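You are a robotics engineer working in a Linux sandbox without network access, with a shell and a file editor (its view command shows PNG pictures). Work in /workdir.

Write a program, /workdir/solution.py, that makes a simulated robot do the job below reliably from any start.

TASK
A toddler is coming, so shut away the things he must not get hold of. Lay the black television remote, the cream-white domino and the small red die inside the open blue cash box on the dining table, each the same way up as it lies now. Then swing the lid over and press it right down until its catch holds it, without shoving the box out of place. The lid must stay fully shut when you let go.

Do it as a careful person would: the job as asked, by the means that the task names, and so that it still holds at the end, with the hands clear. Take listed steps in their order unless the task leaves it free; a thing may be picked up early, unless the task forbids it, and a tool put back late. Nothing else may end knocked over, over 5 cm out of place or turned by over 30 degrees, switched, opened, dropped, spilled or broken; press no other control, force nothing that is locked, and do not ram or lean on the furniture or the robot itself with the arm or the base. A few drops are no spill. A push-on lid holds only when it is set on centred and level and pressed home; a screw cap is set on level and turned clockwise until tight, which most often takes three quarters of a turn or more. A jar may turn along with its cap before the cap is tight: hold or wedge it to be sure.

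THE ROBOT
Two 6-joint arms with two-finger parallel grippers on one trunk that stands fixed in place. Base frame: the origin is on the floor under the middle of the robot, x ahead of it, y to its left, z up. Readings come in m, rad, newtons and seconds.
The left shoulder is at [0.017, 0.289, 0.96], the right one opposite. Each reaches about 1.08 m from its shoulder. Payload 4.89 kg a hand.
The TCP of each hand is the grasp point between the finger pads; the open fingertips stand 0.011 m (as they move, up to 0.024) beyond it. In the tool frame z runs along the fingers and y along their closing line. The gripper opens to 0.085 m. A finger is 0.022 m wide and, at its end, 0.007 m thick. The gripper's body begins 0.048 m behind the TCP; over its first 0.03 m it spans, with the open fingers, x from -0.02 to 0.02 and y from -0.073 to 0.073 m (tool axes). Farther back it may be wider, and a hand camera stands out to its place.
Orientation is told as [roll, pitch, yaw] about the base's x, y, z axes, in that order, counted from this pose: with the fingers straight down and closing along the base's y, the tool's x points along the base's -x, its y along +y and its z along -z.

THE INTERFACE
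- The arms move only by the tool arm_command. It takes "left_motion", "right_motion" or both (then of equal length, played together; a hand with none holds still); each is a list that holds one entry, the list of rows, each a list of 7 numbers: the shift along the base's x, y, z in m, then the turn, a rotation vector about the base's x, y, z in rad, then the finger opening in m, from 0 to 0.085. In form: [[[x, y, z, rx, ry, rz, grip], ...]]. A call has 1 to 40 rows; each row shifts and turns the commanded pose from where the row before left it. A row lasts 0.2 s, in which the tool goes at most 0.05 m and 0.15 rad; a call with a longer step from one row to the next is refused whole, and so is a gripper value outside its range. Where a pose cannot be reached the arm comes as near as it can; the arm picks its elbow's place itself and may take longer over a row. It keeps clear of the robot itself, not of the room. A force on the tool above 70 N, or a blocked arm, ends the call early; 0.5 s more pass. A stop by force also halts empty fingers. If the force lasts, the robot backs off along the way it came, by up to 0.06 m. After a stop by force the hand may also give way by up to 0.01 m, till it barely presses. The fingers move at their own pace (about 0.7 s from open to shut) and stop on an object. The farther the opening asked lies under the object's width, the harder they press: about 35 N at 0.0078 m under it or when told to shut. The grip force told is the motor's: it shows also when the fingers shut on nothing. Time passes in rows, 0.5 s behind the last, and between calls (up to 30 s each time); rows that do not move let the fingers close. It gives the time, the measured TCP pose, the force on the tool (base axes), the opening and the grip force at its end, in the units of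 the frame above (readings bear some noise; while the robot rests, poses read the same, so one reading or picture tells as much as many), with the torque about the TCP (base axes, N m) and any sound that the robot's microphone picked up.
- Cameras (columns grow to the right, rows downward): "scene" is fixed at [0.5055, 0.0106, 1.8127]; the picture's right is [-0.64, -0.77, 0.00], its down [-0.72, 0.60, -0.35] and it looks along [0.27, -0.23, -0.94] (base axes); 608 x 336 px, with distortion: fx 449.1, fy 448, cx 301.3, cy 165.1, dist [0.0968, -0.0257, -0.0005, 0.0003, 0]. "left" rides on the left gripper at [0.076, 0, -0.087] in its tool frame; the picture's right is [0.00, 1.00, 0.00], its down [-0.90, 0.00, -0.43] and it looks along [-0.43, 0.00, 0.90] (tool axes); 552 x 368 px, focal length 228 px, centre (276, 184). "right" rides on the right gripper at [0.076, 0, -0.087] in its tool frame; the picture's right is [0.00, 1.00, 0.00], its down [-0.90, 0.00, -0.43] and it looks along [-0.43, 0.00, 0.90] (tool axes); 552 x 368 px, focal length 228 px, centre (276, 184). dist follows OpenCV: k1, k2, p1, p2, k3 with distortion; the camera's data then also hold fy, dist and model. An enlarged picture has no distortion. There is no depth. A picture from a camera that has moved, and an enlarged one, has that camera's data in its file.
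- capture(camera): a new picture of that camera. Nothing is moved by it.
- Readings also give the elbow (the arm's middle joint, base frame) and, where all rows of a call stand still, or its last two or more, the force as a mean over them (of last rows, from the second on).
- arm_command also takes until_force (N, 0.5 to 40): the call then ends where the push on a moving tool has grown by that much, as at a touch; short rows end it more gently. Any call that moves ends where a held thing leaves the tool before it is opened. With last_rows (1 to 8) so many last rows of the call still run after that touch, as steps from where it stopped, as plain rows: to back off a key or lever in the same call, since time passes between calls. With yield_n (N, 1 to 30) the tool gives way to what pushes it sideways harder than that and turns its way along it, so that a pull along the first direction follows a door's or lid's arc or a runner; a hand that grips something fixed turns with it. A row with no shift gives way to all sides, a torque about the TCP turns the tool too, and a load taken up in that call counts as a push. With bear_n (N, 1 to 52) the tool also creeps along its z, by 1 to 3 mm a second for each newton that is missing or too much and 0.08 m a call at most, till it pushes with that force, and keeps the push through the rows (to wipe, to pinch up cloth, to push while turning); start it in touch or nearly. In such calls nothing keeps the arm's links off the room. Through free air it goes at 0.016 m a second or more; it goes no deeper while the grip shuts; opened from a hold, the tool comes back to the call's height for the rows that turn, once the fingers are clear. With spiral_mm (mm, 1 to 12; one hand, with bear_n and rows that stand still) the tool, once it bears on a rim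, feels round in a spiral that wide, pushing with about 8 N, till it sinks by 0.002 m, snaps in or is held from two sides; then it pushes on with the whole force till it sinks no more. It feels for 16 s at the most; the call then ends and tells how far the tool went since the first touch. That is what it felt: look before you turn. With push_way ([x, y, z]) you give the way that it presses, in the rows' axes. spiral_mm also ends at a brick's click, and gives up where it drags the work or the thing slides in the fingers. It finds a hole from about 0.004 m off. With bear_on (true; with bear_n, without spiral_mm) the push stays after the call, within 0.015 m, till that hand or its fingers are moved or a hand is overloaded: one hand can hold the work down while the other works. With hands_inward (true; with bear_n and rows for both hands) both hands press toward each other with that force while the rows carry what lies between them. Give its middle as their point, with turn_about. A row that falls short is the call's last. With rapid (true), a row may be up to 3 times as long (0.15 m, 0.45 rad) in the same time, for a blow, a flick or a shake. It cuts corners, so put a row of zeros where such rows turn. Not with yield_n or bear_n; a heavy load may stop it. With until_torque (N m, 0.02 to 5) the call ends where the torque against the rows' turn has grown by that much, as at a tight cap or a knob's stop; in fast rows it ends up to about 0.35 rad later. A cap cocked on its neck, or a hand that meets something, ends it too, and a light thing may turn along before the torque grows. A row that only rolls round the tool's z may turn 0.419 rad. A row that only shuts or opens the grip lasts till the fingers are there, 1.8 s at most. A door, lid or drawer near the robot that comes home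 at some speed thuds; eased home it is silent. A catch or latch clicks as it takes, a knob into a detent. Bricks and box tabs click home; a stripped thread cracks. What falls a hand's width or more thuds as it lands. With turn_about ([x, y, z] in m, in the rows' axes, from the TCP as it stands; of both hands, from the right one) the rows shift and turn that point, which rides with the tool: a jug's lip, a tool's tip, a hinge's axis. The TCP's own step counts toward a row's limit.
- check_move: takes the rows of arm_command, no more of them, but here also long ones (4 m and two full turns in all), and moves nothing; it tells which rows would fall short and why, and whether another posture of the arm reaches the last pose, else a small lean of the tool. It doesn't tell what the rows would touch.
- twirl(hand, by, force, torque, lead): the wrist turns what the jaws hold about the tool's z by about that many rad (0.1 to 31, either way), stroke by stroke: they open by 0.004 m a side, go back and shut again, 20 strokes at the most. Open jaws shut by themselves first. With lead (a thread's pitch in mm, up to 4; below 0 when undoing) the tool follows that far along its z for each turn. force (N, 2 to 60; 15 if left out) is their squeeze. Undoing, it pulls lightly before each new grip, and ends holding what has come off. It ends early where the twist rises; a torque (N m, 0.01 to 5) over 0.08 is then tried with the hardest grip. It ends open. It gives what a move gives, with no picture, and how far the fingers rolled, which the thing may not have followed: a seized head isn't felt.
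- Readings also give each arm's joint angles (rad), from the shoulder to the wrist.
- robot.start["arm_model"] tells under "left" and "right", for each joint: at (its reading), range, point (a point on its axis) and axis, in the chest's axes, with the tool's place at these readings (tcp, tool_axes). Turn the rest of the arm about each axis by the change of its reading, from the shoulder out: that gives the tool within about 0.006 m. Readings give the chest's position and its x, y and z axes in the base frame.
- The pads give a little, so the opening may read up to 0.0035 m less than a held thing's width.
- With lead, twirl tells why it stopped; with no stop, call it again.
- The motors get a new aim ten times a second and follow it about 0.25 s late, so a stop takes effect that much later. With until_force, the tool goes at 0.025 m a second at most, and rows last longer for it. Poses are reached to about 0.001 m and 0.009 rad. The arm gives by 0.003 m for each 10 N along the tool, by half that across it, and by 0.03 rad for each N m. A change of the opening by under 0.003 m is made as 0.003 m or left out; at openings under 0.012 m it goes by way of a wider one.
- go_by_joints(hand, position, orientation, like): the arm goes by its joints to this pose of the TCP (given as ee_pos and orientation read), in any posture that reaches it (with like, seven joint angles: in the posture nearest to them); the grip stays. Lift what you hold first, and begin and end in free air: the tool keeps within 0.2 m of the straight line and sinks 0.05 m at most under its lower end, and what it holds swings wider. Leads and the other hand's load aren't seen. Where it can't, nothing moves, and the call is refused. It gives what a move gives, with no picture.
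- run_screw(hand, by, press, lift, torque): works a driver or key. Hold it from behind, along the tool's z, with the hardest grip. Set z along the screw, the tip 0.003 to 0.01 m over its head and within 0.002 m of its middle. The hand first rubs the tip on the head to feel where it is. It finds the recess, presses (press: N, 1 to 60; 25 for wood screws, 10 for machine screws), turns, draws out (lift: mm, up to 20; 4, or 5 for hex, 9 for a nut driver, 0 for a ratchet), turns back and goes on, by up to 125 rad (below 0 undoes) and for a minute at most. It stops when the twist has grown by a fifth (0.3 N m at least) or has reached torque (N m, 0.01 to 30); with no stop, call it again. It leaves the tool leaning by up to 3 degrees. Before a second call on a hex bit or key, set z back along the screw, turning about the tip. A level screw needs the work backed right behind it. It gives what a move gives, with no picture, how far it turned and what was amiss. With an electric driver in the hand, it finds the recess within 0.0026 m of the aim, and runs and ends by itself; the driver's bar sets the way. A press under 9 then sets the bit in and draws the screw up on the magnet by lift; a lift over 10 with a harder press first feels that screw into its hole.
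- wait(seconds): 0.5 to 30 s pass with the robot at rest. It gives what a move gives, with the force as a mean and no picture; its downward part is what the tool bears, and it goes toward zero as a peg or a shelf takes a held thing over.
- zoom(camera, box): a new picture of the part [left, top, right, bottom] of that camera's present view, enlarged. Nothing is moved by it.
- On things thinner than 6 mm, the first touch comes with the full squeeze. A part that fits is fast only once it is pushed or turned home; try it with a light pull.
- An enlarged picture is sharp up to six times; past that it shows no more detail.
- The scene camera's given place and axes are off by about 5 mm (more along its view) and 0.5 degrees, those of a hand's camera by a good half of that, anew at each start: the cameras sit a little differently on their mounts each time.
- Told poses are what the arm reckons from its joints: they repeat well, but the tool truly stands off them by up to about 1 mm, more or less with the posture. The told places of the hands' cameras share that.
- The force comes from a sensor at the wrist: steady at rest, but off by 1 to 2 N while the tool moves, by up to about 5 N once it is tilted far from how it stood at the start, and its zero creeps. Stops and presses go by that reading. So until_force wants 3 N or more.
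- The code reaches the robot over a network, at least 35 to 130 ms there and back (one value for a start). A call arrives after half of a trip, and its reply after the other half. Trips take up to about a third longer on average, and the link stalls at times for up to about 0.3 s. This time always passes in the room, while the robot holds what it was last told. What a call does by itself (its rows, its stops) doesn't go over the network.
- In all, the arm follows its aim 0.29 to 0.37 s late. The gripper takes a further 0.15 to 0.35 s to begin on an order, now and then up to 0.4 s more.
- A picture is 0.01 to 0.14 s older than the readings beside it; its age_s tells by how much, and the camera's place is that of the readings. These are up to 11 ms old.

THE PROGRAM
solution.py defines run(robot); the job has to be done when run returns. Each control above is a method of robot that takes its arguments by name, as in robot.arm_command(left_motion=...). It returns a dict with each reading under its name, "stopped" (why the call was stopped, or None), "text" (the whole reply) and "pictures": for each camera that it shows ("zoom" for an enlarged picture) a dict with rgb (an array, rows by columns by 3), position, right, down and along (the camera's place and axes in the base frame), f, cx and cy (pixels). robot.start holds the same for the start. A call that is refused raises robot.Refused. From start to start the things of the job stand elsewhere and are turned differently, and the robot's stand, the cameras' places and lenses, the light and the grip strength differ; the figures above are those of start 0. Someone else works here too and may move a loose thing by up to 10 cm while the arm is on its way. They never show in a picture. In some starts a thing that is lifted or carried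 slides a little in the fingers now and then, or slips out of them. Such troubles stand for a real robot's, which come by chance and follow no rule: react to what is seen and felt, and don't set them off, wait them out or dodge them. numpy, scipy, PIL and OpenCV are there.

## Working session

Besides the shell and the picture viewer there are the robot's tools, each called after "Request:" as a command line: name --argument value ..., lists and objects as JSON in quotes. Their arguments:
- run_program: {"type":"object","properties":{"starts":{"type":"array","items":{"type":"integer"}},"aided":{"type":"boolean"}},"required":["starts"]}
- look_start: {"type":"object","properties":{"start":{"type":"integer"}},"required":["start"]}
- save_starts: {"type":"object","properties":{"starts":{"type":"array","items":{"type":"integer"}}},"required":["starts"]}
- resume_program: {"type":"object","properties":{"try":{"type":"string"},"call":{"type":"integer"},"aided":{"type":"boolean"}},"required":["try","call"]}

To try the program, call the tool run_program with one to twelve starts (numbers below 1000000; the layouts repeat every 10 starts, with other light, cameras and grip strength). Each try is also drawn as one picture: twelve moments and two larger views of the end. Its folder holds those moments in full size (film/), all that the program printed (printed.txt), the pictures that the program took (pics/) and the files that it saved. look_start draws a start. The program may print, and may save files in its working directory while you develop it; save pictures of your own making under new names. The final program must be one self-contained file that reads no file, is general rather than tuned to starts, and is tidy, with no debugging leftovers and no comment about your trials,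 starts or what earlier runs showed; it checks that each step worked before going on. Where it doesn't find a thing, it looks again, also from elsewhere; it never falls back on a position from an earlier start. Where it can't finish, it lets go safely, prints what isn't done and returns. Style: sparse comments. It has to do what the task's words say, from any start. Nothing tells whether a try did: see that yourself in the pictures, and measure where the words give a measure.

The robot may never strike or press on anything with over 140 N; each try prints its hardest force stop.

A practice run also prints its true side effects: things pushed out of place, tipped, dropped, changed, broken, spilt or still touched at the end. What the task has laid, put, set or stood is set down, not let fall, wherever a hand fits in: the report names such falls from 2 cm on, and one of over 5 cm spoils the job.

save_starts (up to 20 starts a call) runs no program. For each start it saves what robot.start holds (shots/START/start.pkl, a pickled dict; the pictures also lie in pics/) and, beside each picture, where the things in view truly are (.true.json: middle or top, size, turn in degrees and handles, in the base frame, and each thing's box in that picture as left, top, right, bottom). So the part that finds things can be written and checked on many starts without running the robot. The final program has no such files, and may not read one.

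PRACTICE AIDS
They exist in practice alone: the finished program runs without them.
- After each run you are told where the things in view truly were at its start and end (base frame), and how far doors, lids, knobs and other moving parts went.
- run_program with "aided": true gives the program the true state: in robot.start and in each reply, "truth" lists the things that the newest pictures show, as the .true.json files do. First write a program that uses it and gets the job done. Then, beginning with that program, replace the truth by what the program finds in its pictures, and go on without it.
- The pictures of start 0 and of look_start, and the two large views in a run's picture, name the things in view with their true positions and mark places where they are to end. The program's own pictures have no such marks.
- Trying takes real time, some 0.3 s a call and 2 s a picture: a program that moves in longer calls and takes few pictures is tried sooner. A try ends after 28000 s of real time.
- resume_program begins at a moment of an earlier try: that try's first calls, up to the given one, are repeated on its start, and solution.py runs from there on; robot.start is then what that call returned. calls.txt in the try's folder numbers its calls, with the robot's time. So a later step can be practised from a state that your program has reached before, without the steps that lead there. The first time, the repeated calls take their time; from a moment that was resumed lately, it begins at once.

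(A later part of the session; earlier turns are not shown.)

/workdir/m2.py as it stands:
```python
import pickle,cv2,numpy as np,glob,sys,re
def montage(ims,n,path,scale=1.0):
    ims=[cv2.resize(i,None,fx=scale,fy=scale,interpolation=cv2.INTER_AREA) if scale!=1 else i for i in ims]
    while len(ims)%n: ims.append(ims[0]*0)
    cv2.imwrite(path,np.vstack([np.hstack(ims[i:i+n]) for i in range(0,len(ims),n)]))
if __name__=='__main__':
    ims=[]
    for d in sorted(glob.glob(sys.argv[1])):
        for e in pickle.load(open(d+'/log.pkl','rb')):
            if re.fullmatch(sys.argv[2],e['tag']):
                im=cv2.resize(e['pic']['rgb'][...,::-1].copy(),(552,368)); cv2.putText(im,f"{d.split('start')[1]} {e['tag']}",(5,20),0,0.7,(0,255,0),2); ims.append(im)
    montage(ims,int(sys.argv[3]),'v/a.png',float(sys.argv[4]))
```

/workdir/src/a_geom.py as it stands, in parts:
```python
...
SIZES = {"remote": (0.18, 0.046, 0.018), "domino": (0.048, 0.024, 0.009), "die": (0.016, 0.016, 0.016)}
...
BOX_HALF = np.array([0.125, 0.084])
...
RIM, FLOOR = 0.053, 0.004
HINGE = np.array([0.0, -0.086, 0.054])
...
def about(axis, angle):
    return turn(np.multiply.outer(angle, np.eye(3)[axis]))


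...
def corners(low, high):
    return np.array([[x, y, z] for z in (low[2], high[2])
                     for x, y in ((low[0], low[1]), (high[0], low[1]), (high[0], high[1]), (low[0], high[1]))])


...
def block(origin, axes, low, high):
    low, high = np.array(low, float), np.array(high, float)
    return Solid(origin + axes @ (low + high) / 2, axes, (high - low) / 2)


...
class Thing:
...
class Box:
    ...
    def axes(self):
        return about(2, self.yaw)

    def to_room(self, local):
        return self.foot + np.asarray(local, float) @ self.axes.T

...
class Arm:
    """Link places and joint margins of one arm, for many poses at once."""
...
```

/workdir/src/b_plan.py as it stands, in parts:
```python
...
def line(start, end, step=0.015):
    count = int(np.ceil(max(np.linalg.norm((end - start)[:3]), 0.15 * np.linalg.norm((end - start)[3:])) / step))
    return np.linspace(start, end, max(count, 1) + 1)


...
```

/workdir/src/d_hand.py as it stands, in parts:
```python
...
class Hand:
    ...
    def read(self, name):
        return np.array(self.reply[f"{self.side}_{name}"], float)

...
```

Request:
run_program --starts '[36,37,38,39,40,41,42,43,44,45,46,47]' --aided true

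```text
start 36: the program ran to its end; ended at 32 s after 14 calls; force stops 0; side effects: none; picture: runs/010_start36/film.png
truly, at the start (base frame, m): television remote middle [0.884, -0.546, 0.799], turned 176.0 degrees; cash box top [0.93, -0.13, 0.794], turned -180.0 degrees; domino middle [0.793, -0.454, 0.794], turned -86.0 degrees; dice middle [0.887, -0.303, 0.798], turned -112.0 degrees; cash box lid middle [0.93, -0.26, 0.924], turned to 105.0 degrees (shut 0.0, open 105.0)
truly, at the end (base frame, m): television remote middle [0.884, -0.546, 0.799], turned 176.0 degrees; cash box top [0.93, -0.13, 0.794], turned -180.0 degrees; domino middle [0.793, -0.454, 0.794], turned -86.0 degrees; dice middle [0.887, -0.303, 0.798], turned -112.0 degrees; cash box lid middle [0.93, -0.26, 0.924], turned to 105.0 degrees (shut 0.0, open 105.0); television remote channel down key middle [0.882, -0.546, 0.81], slid to -0.0 (shut 0.0, open 0.002); television remote channel up key middle [0.849, -0.543, 0.81], slid to -0.0 (shut 0.0, open 0.002); television remote volume key middle [0.915, -0.548, 0.81], slid to -0.0 (shut 0.0, open 0.002); television remote power key middle [0.816, -0.541, 0.81], slid to -0.0 (shut 0.0, open 0.002); glass bowl middle [1.16, -0.36, 0.874], turned -180.0 degrees; cash box middle [0.93, -0.13, 0.816], turned -180.0 degrees
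truly, parts that move: cash box lid turns from 0 (shut) to 105 (open) degrees: 105 at the start, 105 to 105 on the way, 105 at the end; television remote power key slides from 0 (shut) to 2 (open) mm: -0 at the start, -0 to -0 on the way, -0 at the end; television remote channel up key slides from 0 (shut) to 2 (open) mm: -0 at the start, -0 to -0 on the way, -0 at the end; television remote channel down key slides from 0 (shut) to 2 (open) mm: -0 at the start, -0 to -0 on the way, -0 at the end; television remote volume key slides from 0 (shut) to 2 (open) mm: -0 at the start, -0 to -0 on the way, -0 at the end
E [-0.04 -0.04  0.  ]
B [-0.04  0.    0.  ]
F [-0.08 -0.   -0.04]
31.8

start 37: the program ran to its end; ended at 31 s after 14 calls; force stops 0; side effects: none; picture: runs/010_start37/film.png
truly, at the start (base frame, m): television remote middle [0.737, -0.28, 0.799], turned 111.0 degrees; cash box top [0.88, -0.08, 0.794], turned -180.0 degrees; domino middle [0.886, -0.238, 0.794], turned 12.0 degrees; dice middle [0.722, -0.485, 0.798], turned 20.0 degrees; cash box lid middle [0.88, -0.21, 0.924], turned to 105.0 degrees (shut 0.0, open 105.0)
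truly, at the end (base frame, m): television remote middle [0.737, -0.28, 0.799], turned 111.0 degrees; cash box top [0.88, -0.08, 0.794], turned -180.0 degrees; domino middle [0.886, -0.238, 0.794], turned 12.0 degrees; dice middle [0.722, -0.485, 0.798], turned 20.0 degrees; cash box lid middle [0.88, -0.21, 0.924], turned to 105.0 degrees (shut 0.0, open 105.0); television remote volume key middle [0.748, -0.309, 0.81], slid to -0.0 (shut 0.0, open 0.002); television remote channel down key middle [0.736, -0.278, 0.81], slid to -0.0 (shut 0.0, open 0.002); television remote channel up key middle [0.724, -0.247, 0.81], slid to -0.0 (shut 0.0, open 0.002); glass bowl middle [1.11, -0.31, 0.874], turned -180.0 degrees; television remote power key middle [0.712, -0.217, 0.81], slid to -0.0 (shut 0.0, open 0.002); cash box middle [0.88, -0.08, 0.816], turned -180.0 degrees
truly, parts that move: cash box lid turns from 0 (shut) to 105 (open) degrees: 105 at the start, 105 to 105 on the way, 105 at the end; television remote power key slides from 0 (shut) to 2 (open) mm: -0 at the start, -0 to -0 on the way, -0 at the end; television remote channel up key slides from 0 (shut) to 2 (open) mm: -0 at the start, -0 to -0 on the way, -0 at the end; television remote channel down key slides from 0 (shut) to 2 (open) mm: -0 at the start, -0 to -0 on the way, -0 at the end; television remote volume key slides from 0 (shut) to 2 (open) mm: -0 at the start, -0 to -0 on the way, -0 at the end
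E [-0.04 -0.    0.  ]
B [-0.   -0.04 -0.  ]
F [-0.04  0.   -0.04]
30.8

start 38: the program ran to its end; ended at 30 s after 14 calls; force stops 0; side effects: none; picture: runs/010_start38/film.png
truly, at the start (base frame, m): television remote middle [0.908, -0.4, 0.799], turned -80.0 degrees; cash box top [0.88, -0.08, 0.794], turned -180.0 degrees; domino middle [0.785, -0.354, 0.794], turned 102.0 degrees; dice middle [0.7, -0.351, 0.798], turned 26.0 degrees; cash box lid middle [0.88, -0.21, 0.924], turned to 105.0 degrees (shut 0.0, open 105.0)
truly, at the end (base frame, m): television remote middle [0.908, -0.4, 0.799], turned -80.0 degrees; cash box top [0.88, -0.08, 0.794], turned -180.0 degrees; domino middle [0.785, -0.354, 0.794], turned 102.0 degrees; dice middle [0.7, -0.351, 0.798], turned 26.0 degrees; cash box lid middle [0.88, -0.21, 0.924], turned to 105.0 degrees (shut 0.0, open 105.0); television remote volume key middle [0.903, -0.369, 0.81], slid to -0.0 (shut 0.0, open 0.002); television remote channel down key middle [0.908, -0.402, 0.81], slid to -0.0 (shut 0.0, open 0.002); television remote channel up key middle [0.914, -0.434, 0.81], slid to -0.0 (shut 0.0, open 0.002); television remote power key middle [0.92, -0.467, 0.81], slid to -0.0 (shut 0.0, open 0.002); glass bowl middle [1.11, -0.31, 0.874], turned -180.0 degrees; cash box middle [0.88, -0.08, 0.816], turned -180.0 degrees
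truly, parts that move: cash box lid turns from 0 (shut) to 105 (open) degrees: 105 at the start, 105 to 105 on the way, 105 at the end; television remote volume key slides from 0 (shut) to 2 (open) mm: -0 at the start, -0 to -0 on the way, -0 at the end; television remote channel down key slides from 0 (shut) to 2 (open) mm: -0 at the start, -0 to -0 on the way, -0 at the end; television remote channel up key slides from 0 (shut) to 2 (open) mm: -0 at the start, -0 to -0 on the way, -0 at the end; television remote power key slides from 0 (shut) to 2 (open) mm: -0 at the start, -0 to -0 on the way, -0 at the end
E [-0.04 -0.    0.  ]
B [-0.   -0.04 -0.  ]
F [-0.04  0.   -0.04]
30.0

start 39: the program ran to its end; ended at 30 s after 14 calls; force stops 0; side effects: none; picture: runs/010_start39/film.png
truly, at the start (base frame, m): television remote middle [0.819, -0.425, 0.799], turned -94.0 degrees; cash box top [0.88, -0.08, 0.794], turned 180.0 degrees; domino middle [0.915, -0.249, 0.794], turned -104.0 degrees; dice middle [0.914, -0.47, 0.798], turned -68.0 degrees; cash box lid middle [0.88, -0.21, 0.924], turned to 105.0 degrees (shut 0.0, open 105.0)
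truly, at the end (base frame, m): television remote middle [0.819, -0.425, 0.799], turned -94.0 degrees; cash box top [0.88, -0.08, 0.794], turned 180.0 degrees; domino middle [0.915, -0.249, 0.794], turned -104.0 degrees; dice middle [0.914, -0.47, 0.798], turned -68.0 degrees; cash box lid middle [0.88, -0.21, 0.924], turned to 105.0 degrees (shut 0.0, open 105.0); television remote volume key middle [0.821, -0.394, 0.81], slid to -0.0 (shut 0.0, open 0.002); television remote channel down key middle [0.819, -0.427, 0.81], slid to -0.0 (shut 0.0, open 0.002); television remote channel up key middle [0.817, -0.46, 0.81], slid to -0.0 (shut 0.0, open 0.002); television remote power key middle [0.815, -0.493, 0.81], slid to -0.0 (shut 0.0, open 0.002); glass bowl middle [1.11, -0.31, 0.874], turned 180.0 degrees; cash box middle [0.88, -0.08, 0.816], turned 180.0 degrees
truly, parts that move: cash box lid turns from 0 (shut) to 105 (open) degrees: 105 at the start, 105 to 105 on the way, 105 at the end; television remote volume key slides from 0 (shut) to 2 (open) mm: -0 at the start, -0 to -0 on the way, -0 at the end; television remote channel down key slides from 0 (shut) to 2 (open) mm: -0 at the start, -0 to -0 on the way, -0 at the end; television remote channel up key slides from 0 (shut) to 2 (open) mm: -0 at the start, -0 to -0 on the way, -0 at the end; television remote power key slides from 0 (shut) to 2 (open) mm: -0 at the start, -0 to -0 on the way, -0 at the end
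E [-0.04 -0.    0.  ]
B [ 0.   -0.04  0.  ]
F [-0.04  0.   -0.04]
30.2

start 40: the program ran to its end; ended at 30 s after 14 calls; force stops 0; side effects: none; picture: runs/010_start40/film.png
truly, at the start (base frame, m): television remote middle [0.834, -0.303, 0.799], turned -98.0 degrees; cash box top [0.88, -0.08, 0.794], turned 180.0 degrees; domino middle [0.74, -0.222, 0.794], turned -53.0 degrees; dice middle [0.806, -0.426, 0.798], turned 19.0 degrees; cash box lid middle [0.88, -0.21, 0.924], turned to 105.0 degrees (shut 0.0, open 105.0); television remote power key middle [0.824, -0.371, 0.81], slid to -0.0 (shut 0.0, open 0.002); television remote channel up key middle [0.829, -0.338, 0.81], slid to -0.0 (shut 0.0, open 0.002); television remote channel down key middle [0.834, -0.305, 0.81], slid to -0.0 (shut 0.0, open 0.002)
truly, at the end (base frame, m): television remote middle [0.834, -0.303, 0.799], turned -98.0 degrees; cash box top [0.88, -0.08, 0.794], turned 180.0 degrees; domino middle [0.74, -0.222, 0.794], turned -53.0 degrees; dice middle [0.806, -0.426, 0.798], turned 19.0 degrees; cash box lid middle [0.88, -0.21, 0.924], turned to 105.0 degrees (shut 0.0, open 105.0); television remote channel up key middle [0.829, -0.338, 0.81], slid to -0.0 (shut 0.0, open 0.002); television remote channel down key middle [0.834, -0.305, 0.81], slid to -0.0 (shut 0.0, open 0.002); television remote power key middle [0.824, -0.371, 0.81], slid to -0.0 (shut 0.0, open 0.002); television remote volume key middle [0.838, -0.273, 0.81], slid to -0.0 (shut 0.0, open 0.002); glass bowl middle [1.11, -0.31, 0.874], turned 180.0 degrees; cash box middle [0.88, -0.08, 0.816], turned 180.0 degrees
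truly, parts that move: cash box lid turns from 0 (shut) to 105 (open) degrees: 105 at the start, 105 to 105 on the way, 105 at the end; television remote power key slides from 0 (shut) to 2 (open) mm: -0 at the start, -0 to -0 on the way, -0 at the end; television remote channel up key slides from 0 (shut) to 2 (open) mm: -0 at the start, -0 to -0 on the way, -0 at the end; television remote channel down key slides from 0 (shut) to 2 (open) mm: -0 at the start, -0 to -0 on the way, -0 at the end; television remote volume key slides from 0 (shut) to 2 (open) mm: -0 at the start, -0 to -0 on the way, -0 at the end
E [-0.04 -0.   -0.  ]
B [-0.   -0.04  0.  ]
F [-0.04  0.   -0.04]
29.5

start 41: the program ran to its end; ended at 30 s after 14 calls; force stops 0; side effects: none; picture: runs/010_start41/film.png
truly, at the start (base frame, m): television remote middle [0.884, -0.318, 0.799], turned -53.0 degrees; cash box top [0.88, -0.03, 0.794], turned 180.0 degrees; domino middle [0.872, -0.171, 0.794], turned -85.0 degrees; dice middle [0.752, -0.197, 0.798], turned 18.0 degrees; cash box lid middle [0.88, -0.16, 0.924], turned to 105.0 degrees (shut 0.0, open 105.0)
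truly, at the end (base frame, m): television remote middle [0.884, -0.318, 0.799], turned -53.0 degrees; cash box top [0.88, -0.03, 0.794], turned 180.0 degrees; domino middle [0.872, -0.171, 0.794], turned -85.0 degrees; dice middle [0.752, -0.197, 0.798], turned 18.0 degrees; cash box lid middle [0.88, -0.16, 0.924], turned to 105.0 degrees (shut 0.0, open 105.0); television remote volume key middle [0.865, -0.294, 0.81], slid to -0.0 (shut 0.0, open 0.002); television remote channel down key middle [0.885, -0.32, 0.81], slid to -0.0 (shut 0.0, open 0.002); television remote channel up key middle [0.905, -0.346, 0.81], slid to -0.0 (shut 0.0, open 0.002); television remote power key middle [0.925, -0.373, 0.81], slid to -0.0 (shut 0.0, open 0.002); glass bowl middle [1.11, -0.26, 0.874], turned 180.0 degrees; cash box middle [0.88, -0.03, 0.816], turned 180.0 degrees
truly, parts that move: cash box lid turns from 0 (shut) to 105 (open) degrees: 105 at the start, 105 to 105 on the way, 105 at the end; television remote volume key slides from 0 (shut) to 2 (open) mm: -0 at the start, -0 to -0 on the way, -0 at the end; television remote channel down key slides from 0 (shut) to 2 (open) mm: -0 at the start, -0 to -0 on the way, -0 at the end; television remote channel up key slides from 0 (shut) to 2 (open) mm: -0 at the start, -0 to -0 on the way, -0 at the end; television remote power key slides from 0 (shut) to 2 (open) mm: -0 at the start, -0 to -0 on the way, -0 at the end
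E [-0.04 -0.04  0.  ]
B [-0.04 -0.   -0.  ]
F [-0.04 -0.   -0.04]
29.5

start 42: the program ran to its end; ended at 30 s after 14 calls; force stops 0; side effects: none; picture: runs/010_start42/film.png
truly, at the start (base frame, m): television remote middle [0.741, -0.37, 0.799], turned -45.0 degrees; cash box top [0.88, -0.03, 0.794], turned -180.0 degrees; domino middle [0.943, -0.202, 0.794], turned 93.0 degrees; dice middle [0.978, -0.452, 0.798], turned -130.0 degrees; cash box lid middle [0.88, -0.16, 0.924], turned to 105.0 degrees (shut 0.0, open 105.0)
truly, at the end (base frame, m): television remote middle [0.741, -0.37, 0.799], turned -45.0 degrees; cash box top [0.88, -0.03, 0.794], turned -180.0 degrees; domino middle [0.943, -0.202, 0.794], turned 93.0 degrees; dice middle [0.978, -0.452, 0.798], turned -130.0 degrees; cash box lid middle [0.88, -0.16, 0.924], turned to 105.0 degrees (shut 0.0, open 105.0); television remote channel up key middle [0.766, -0.395, 0.81], slid to -0.0 (shut 0.0, open 0.002); television remote channel down key middle [0.742, -0.371, 0.81], slid to -0.0 (shut 0.0, open 0.002); television remote power key middle [0.789, -0.418, 0.81], slid to -0.0 (shut 0.0, open 0.002); glass bowl middle [1.11, -0.26, 0.874], turned -180.0 degrees; cash box middle [0.88, -0.03, 0.816], turned -180.0 degrees
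truly, parts that move: cash box lid turns from 0 (shut) to 105 (open) degrees: 105 at the start, 105 to 105 on the way, 105 at the end; television remote volume key slides from 0 (shut) to 2 (open) mm: -0 at the start, -0 to -0 on the way, -0 at the end; television remote channel down key slides from 0 (shut) to 2 (open) mm: -0 at the start, -0 to -0 on the way, -0 at the end; television remote channel up key slides from 0 (shut) to 2 (open) mm: -0 at the start, -0 to -0 on the way, -0 at the end; television remote power key slides from 0 (shut) to 2 (open) mm: -0 at the start, -0 to -0 on the way, -0 at the end
E [-0.04 -0.04 -0.  ]
B [-0.04  0.    0.  ]
F [-0.04 -0.   -0.04]
30.0

start 43: the program ran to its end; ended at 31 s after 14 calls; force stops 0; side effects: none; picture: runs/010_start43/film.png
truly, at the start (base frame, m): television remote middle [0.838, -0.374, 0.799], turned 75.0 degrees; cash box top [0.88, -0.03, 0.794], turned -180.0 degrees; domino middle [0.696, -0.285, 0.794], turned -49.0 degrees; dice middle [0.952, -0.347, 0.798], turned 100.0 degrees; cash box lid middle [0.88, -0.16, 0.924], turned to 105.0 degrees (shut 0.0, open 105.0)
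truly, at the end (base frame, m): television remote middle [0.838, -0.374, 0.799], turned 75.0 degrees; cash box top [0.88, -0.03, 0.794], turned -180.0 degrees; domino middle [0.696, -0.285, 0.794], turned -49.0 degrees; dice middle [0.952, -0.347, 0.798], turned 100.0 degrees; cash box lid middle [0.88, -0.16, 0.924], turned to 105.0 degrees (shut 0.0, open 105.0); television remote power key middle [0.855, -0.308, 0.81], slid to -0.0 (shut 0.0, open 0.002); television remote channel up key middle [0.847, -0.34, 0.81], slid to -0.0 (shut 0.0, open 0.002); television remote channel down key middle [0.839, -0.372, 0.81], slid to -0.0 (shut 0.0, open 0.002); television remote volume key middle [0.83, -0.404, 0.81], slid to -0.0 (shut 0.0, open 0.002); glass bowl middle [1.11, -0.26, 0.874], turned -180.0 degrees; cash box middle [0.88, -0.03, 0.816], turned -180.0 degrees
truly, parts that move: cash box lid turns from 0 (shut) to 105 (open) degrees: 105 at the start, 105 to 105 on the way, 105 at the end; television remote power key slides from 0 (shut) to 2 (open) mm: -0 at the start, -0 to -0 on the way, -0 at the end; television remote channel up key slides from 0 (shut) to 2 (open) mm: -0 at the start, -0 to -0 on the way, -0 at the end; television remote channel down key slides from 0 (shut) to 2 (open) mm: -0 at the start, -0 to -0 on the way, -0 at the end; television remote volume key slides from 0 (shut) to 2 (open) mm: -0 at the start, -0 to -0 on the way, -0 at the end
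E [-0.04 -0.04  0.  ]
B [-0.04 -0.   -0.  ]
F [-0.04 -0.   -0.04]
30.6

start 44: the program ran to its end; ended at 30 s after 14 calls; force stops 0; side effects: none; picture: runs/010_start44/film.png
truly, at the start (base frame, m): television remote middle [0.849, -0.306, 0.799], turned 153.0 degrees; cash box top [0.88, -0.03, 0.794], turned 180.0 degrees; domino middle [0.741, -0.186, 0.794], turned 146.0 degrees; dice middle [0.934, -0.401, 0.798], turned -179.0 degrees; cash box lid middle [0.88, -0.16, 0.924], turned to 105.0 degrees (shut 0.0, open 105.0)
truly, at the end (base frame, m): television remote middle [0.849, -0.306, 0.799], turned 153.0 degrees; cash box top [0.88, -0.03, 0.794], turned 180.0 degrees; domino middle [0.741, -0.186, 0.794], turned 146.0 degrees; dice middle [0.934, -0.401, 0.798], turned -179.0 degrees; cash box lid middle [0.88, -0.16, 0.924], turned to 105.0 degrees (shut 0.0, open 105.0); television remote channel down key middle [0.847, -0.305, 0.81], slid to -0.0 (shut 0.0, open 0.002); television remote volume key middle [0.877, -0.32, 0.81], slid to -0.0 (shut 0.0, open 0.002); television remote channel up key middle [0.818, -0.291, 0.81], slid to -0.0 (shut 0.0, open 0.002); television remote power key middle [0.788, -0.276, 0.81], slid to -0.0 (shut 0.0, open 0.002); glass bowl middle [1.11, -0.26, 0.874], turned 180.0 degrees; cash box middle [0.88, -0.03, 0.816], turned 180.0 degrees
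truly, parts that move: cash box lid turns from 0 (shut) to 105 (open) degrees: 105 at the start, 105 to 105 on the way, 105 at the end; television remote power key slides from 0 (shut) to 2 (open) mm: -0 at the start, -0 to -0 on the way, -0 at the end; television remote channel up key slides from 0 (shut) to 2 (open) mm: -0 at the start, -0 to -0 on the way, -0 at the end; television remote channel down key slides from 0 (shut) to 2 (open) mm: -0 at the start, -0 to -0 on the way, -0 at the end; television remote volume key slides from 0 (shut) to 2 (open) mm: -0 at the start, -0 to -0 on the way, -0 at the end
E [-0.04 -0.04  0.  ]
B [-0.04 -0.   -0.  ]
F [-0.04  0.   -0.04]
30.2

start 45: the program ran to its end; ended at 30 s after 14 calls; force stops 0; side effects: none; picture: runs/010_start45/film.png
truly, at the start (base frame, m): television remote middle [0.751, -0.285, 0.799], turned 4.0 degrees; cash box top [0.88, -0.03, 0.794], turned 180.0 degrees; domino middle [0.783, -0.375, 0.794], turned -139.0 degrees; dice middle [0.8, -0.431, 0.798], turned 17.0 degrees; cash box lid middle [0.88, -0.16, 0.924], turned to 105.0 degrees (shut 0.0, open 105.0); television remote volume key middle [0.72, -0.287, 0.81], slid to -0.0 (shut 0.0, open 0.002)
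truly, at the end (base frame, m): television remote middle [0.751, -0.285, 0.799], turned 4.0 degrees; cash box top [0.88, -0.03, 0.794], turned 180.0 degrees; domino middle [0.783, -0.375, 0.794], turned -139.0 degrees; dice middle [0.8, -0.431, 0.798], turned 17.0 degrees; cash box lid middle [0.88, -0.16, 0.924], turned to 105.0 degrees (shut 0.0, open 105.0); television remote power key middle [0.819, -0.281, 0.81], slid to -0.0 (shut 0.0, open 0.002); television remote channel up key middle [0.786, -0.283, 0.81], slid to -0.0 (shut 0.0, open 0.002); television remote channel down key middle [0.753, -0.285, 0.81], slid to -0.0 (shut 0.0, open 0.002); television remote volume key middle [0.72, -0.287, 0.81], slid to -0.0 (shut 0.0, open 0.002); glass bowl middle [1.11, -0.26, 0.874], turned 180.0 degrees; cash box middle [0.88, -0.03, 0.816], turned 180.0 degrees
truly, parts that move: cash box lid turns from 0 (shut) to 105 (open) degrees: 105 at the start, 105 to 105 on the way, 105 at the end; television remote volume key slides from 0 (shut) to 2 (open) mm: -0 at the start, -0 to -0 on the way, -0 at the end; television remote channel down key slides from 0 (shut) to 2 (open) mm: -0 at the start, -0 to -0 on the way, -0 at the end; television remote channel up key slides from 0 (shut) to 2 (open) mm: -0 at the start, -0 to -0 on the way, -0 at the end; television remote power key slides from 0 (shut) to 2 (open) mm: -0 at the start, -0 to -0 on the way, -0 at the end
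E [-0.04 -0.04  0.  ]
B [-0.04  0.    0.  ]
F [-0.04  0.   -0.04]
29.6

start 46: the program ran to its end; ended at 30 s after 14 calls; force stops 0; side effects: none; picture: runs/010_start46/film.png
truly, at the start (base frame, m): television remote middle [0.884, -0.546, 0.799], turned 176.0 degrees; cash box top [0.93, -0.13, 0.794], turned 180.0 degrees; domino middle [0.793, -0.454, 0.794], turned -86.0 degrees; dice middle [0.887, -0.303, 0.798], turned -112.0 degrees; cash box lid middle [0.93, -0.26, 0.924], turned to 105.0 degrees (shut 0.0, open 105.0)
truly, at the end (base frame, m): television remote middle [0.884, -0.546, 0.799], turned 176.0 degrees; cash box top [0.93, -0.13, 0.794], turned 180.0 degrees; domino middle [0.793, -0.454, 0.794], turned -86.0 degrees; dice middle [0.887, -0.303, 0.798], turned -112.0 degrees; cash box lid middle [0.93, -0.26, 0.924], turned to 105.0 degrees (shut 0.0, open 105.0); television remote channel down key middle [0.882, -0.546, 0.81], slid to -0.0 (shut 0.0, open 0.002); television remote channel up key middle [0.849, -0.544, 0.81], slid to -0.0 (shut 0.0, open 0.002); television remote volume key middle [0.915, -0.549, 0.81], slid to -0.0 (shut 0.0, open 0.002); television remote power key middle [0.816, -0.541, 0.81], slid to -0.0 (shut 0.0, open 0.002); glass bowl middle [1.16, -0.36, 0.874], turned 180.0 degrees; cash box middle [0.93, -0.13, 0.816], turned 180.0 degrees
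truly, parts that move: cash box lid turns from 0 (shut) to 105 (open) degrees: 105 at the start, 105 to 105 on the way, 105 at the end; television remote power key slides from 0 (shut) to 2 (open) mm: -0 at the start, -0 to -0 on the way, -0 at the end; television remote channel up key slides from 0 (shut) to 2 (open) mm: -0 at the start, -0 to -0 on the way, -0 at the end; television remote channel down key slides from 0 (shut) to 2 (open) mm: -0 at the start, -0 to -0 on the way, -0 at the end; television remote volume key slides from 0 (shut) to 2 (open) mm: -0 at the start, -0 to -0 on the way, -0 at the end
E [-0.04 -0.04  0.  ]
B [-0.04  0.    0.  ]
F [-0.08  0.   -0.04]
30.0

start 47: the program ran to its end; ended at 31 s after 14 calls; force stops 0; side effects: none; picture: runs/010_start47/film.png
truly, at the start (base frame, m): television remote middle [0.737, -0.28, 0.799], turned 111.0 degrees; cash box top [0.88, -0.08, 0.794], turned 180.0 degrees; domino middle [0.886, -0.238, 0.794], turned 12.0 degrees; dice middle [0.722, -0.485, 0.798], turned 20.0 degrees; cash box lid middle [0.88, -0.21, 0.924], turned to 105.0 degrees (shut 0.0, open 105.0)
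truly, at the end (base frame, m): television remote middle [0.737, -0.28, 0.799], turned 111.0 degrees; cash box top [0.88, -0.08, 0.794], turned 180.0 degrees; domino middle [0.886, -0.238, 0.794], turned 12.0 degrees; dice middle [0.722, -0.485, 0.798], turned 20.0 degrees; cash box lid middle [0.88, -0.21, 0.924], turned to 105.0 degrees (shut 0.0, open 105.0); television remote volume key middle [0.748, -0.309, 0.81], slid to -0.0 (shut 0.0, open 0.002); television remote channel down key middle [0.736, -0.278, 0.81], slid to -0.0 (shut 0.0, open 0.002); glass bowl middle [1.11, -0.31, 0.874], turned 180.0 degrees; cash box middle [0.88, -0.08, 0.816], turned 180.0 degrees
truly, parts that move: cash box lid turns from 0 (shut) to 105 (open) degrees: 105 at the start, 105 to 105 on the way, 105 at the end; television remote power key slides from 0 (shut) to 2 (open) mm: -0 at the start, -0 to -0 on the way, -0 at the end; television remote channel up key slides from 0 (shut) to 2 (open) mm: -0 at the start, -0 to -0 on the way, -0 at the end; television remote channel down key slides from 0 (shut) to 2 (open) mm: -0 at the start, -0 to -0 on the way, -0 at the end; television remote volume key slides from 0 (shut) to 2 (open) mm: -0 at the start, -0 to -0 on the way, -0 at the end
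E [-0.04  0.   -0.  ]
B [ 0.   -0.04  0.  ]
F [-0.04  0.   -0.04]
30.5
```

```bash
cd /workdir && python m2.py 'runs/010_start4[0126]' '[A-F]' 6 0.6
```

```text
(no output)
```

View /workdir/v/a.png

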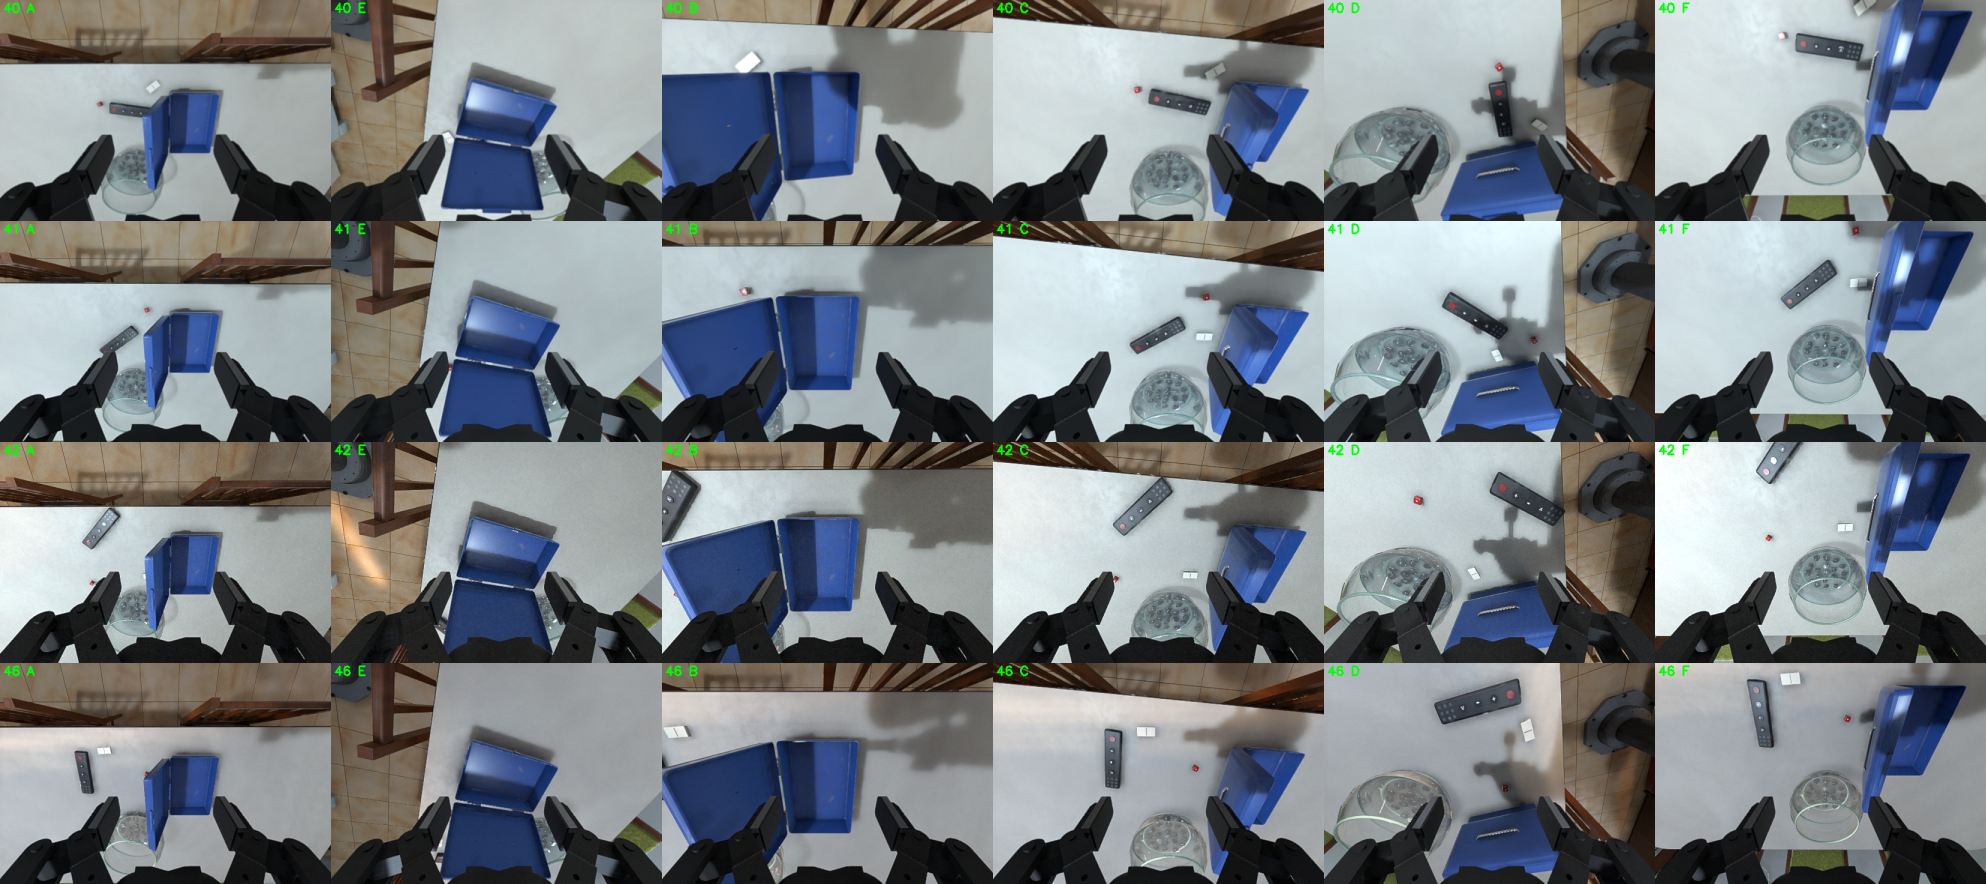

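```bash
cd /workdir && cat > vlib.py <<'E'
import os; os.environ['OPENBLAS_NUM_THREADS']='1'
import sys,pickle,json,time,glob,re,numpy as np,cv2
np.set_printoptions(suppress=True,linewidth=180,precision=4)
from m2 import montage
for f in ['a_geom','b_plan','c_vision']:
    exec(compile(open(f'src/{f}.py').read(),f'src/{f}.py','exec'))
NAMES={'television remote':'remote','domino':'domino','dice':'die'}
INV={v:k for k,v in NAMES.items()}
def load(d): return pickle.load(open(d+'/log.pkl','rb'))
def true_box(T):
    b=T.get('cash box_top') or T['cash box']; c=b.get('top') or b['centre']
    return Box(np.array([c[0],c[1],0.79]),0.)
def true_thing(T,m):
    t=T[INV[m]]; return Thing(m,np.array([*t['centre'][:2],t['foot_top_z'][0]]),np.radians(t['yaw']),SIZES[m])
ARM=Arm(pickle.load(open('shots/0/start.pkl','rb')),'right')
E
cat > src/c_vision.py <<'E'
E
cat > v1.py <<'E'
from vlib import *
ims=[]
for d,tag in [('runs/009_start28','box_z'),('runs/009_start28','back_z'),('runs/010_start41','D'),('runs/010_start41','F')]:
    e=[e for e in load(d) if e['tag']==tag][0]; p=e['pic']; box=true_box(e['truth'])
    im=cv2.resize(p['rgb'][...,::-1],None,fx=1.8,fy=1.8,interpolation=cv2.INTER_CUBIC)
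    A=np.c_[p['right'],p['down'],p['along']]
    def pr(x): c=(x-p['position'])@A; return (c[:,:2]/c[:,2:]*p['f']+[p['cx'],p['cy']])*1.8
    body=block(box.foot,box.axes,(*-BOX_HALF,0),(*BOX_HALF,RIM)); lid=block(box.to_room(HINGE),about(0,box.lid),(-.125,0.002,0),(.125,.170,.028))
    for s in (body,lid):
        c=pr(s.middle+corners(-s.half,s.half)@s.axes.T)
        for a,b in [(i,(i+1)%4) for i in range(4)]+[(4+i,4+(i+1)%4) for i in range(4)]+[(i,i+4) for i in range(4)]:
            cv2.line(im,tuple((c[a]*16).astype(int)),tuple((c[b]*16).astype(int)),(0,255,255),1,cv2.LINE_AA,4)
    ims.append(im)
montage(ims,2,'v/a.png')
E
python v1.py
```

```text
(no output)
```

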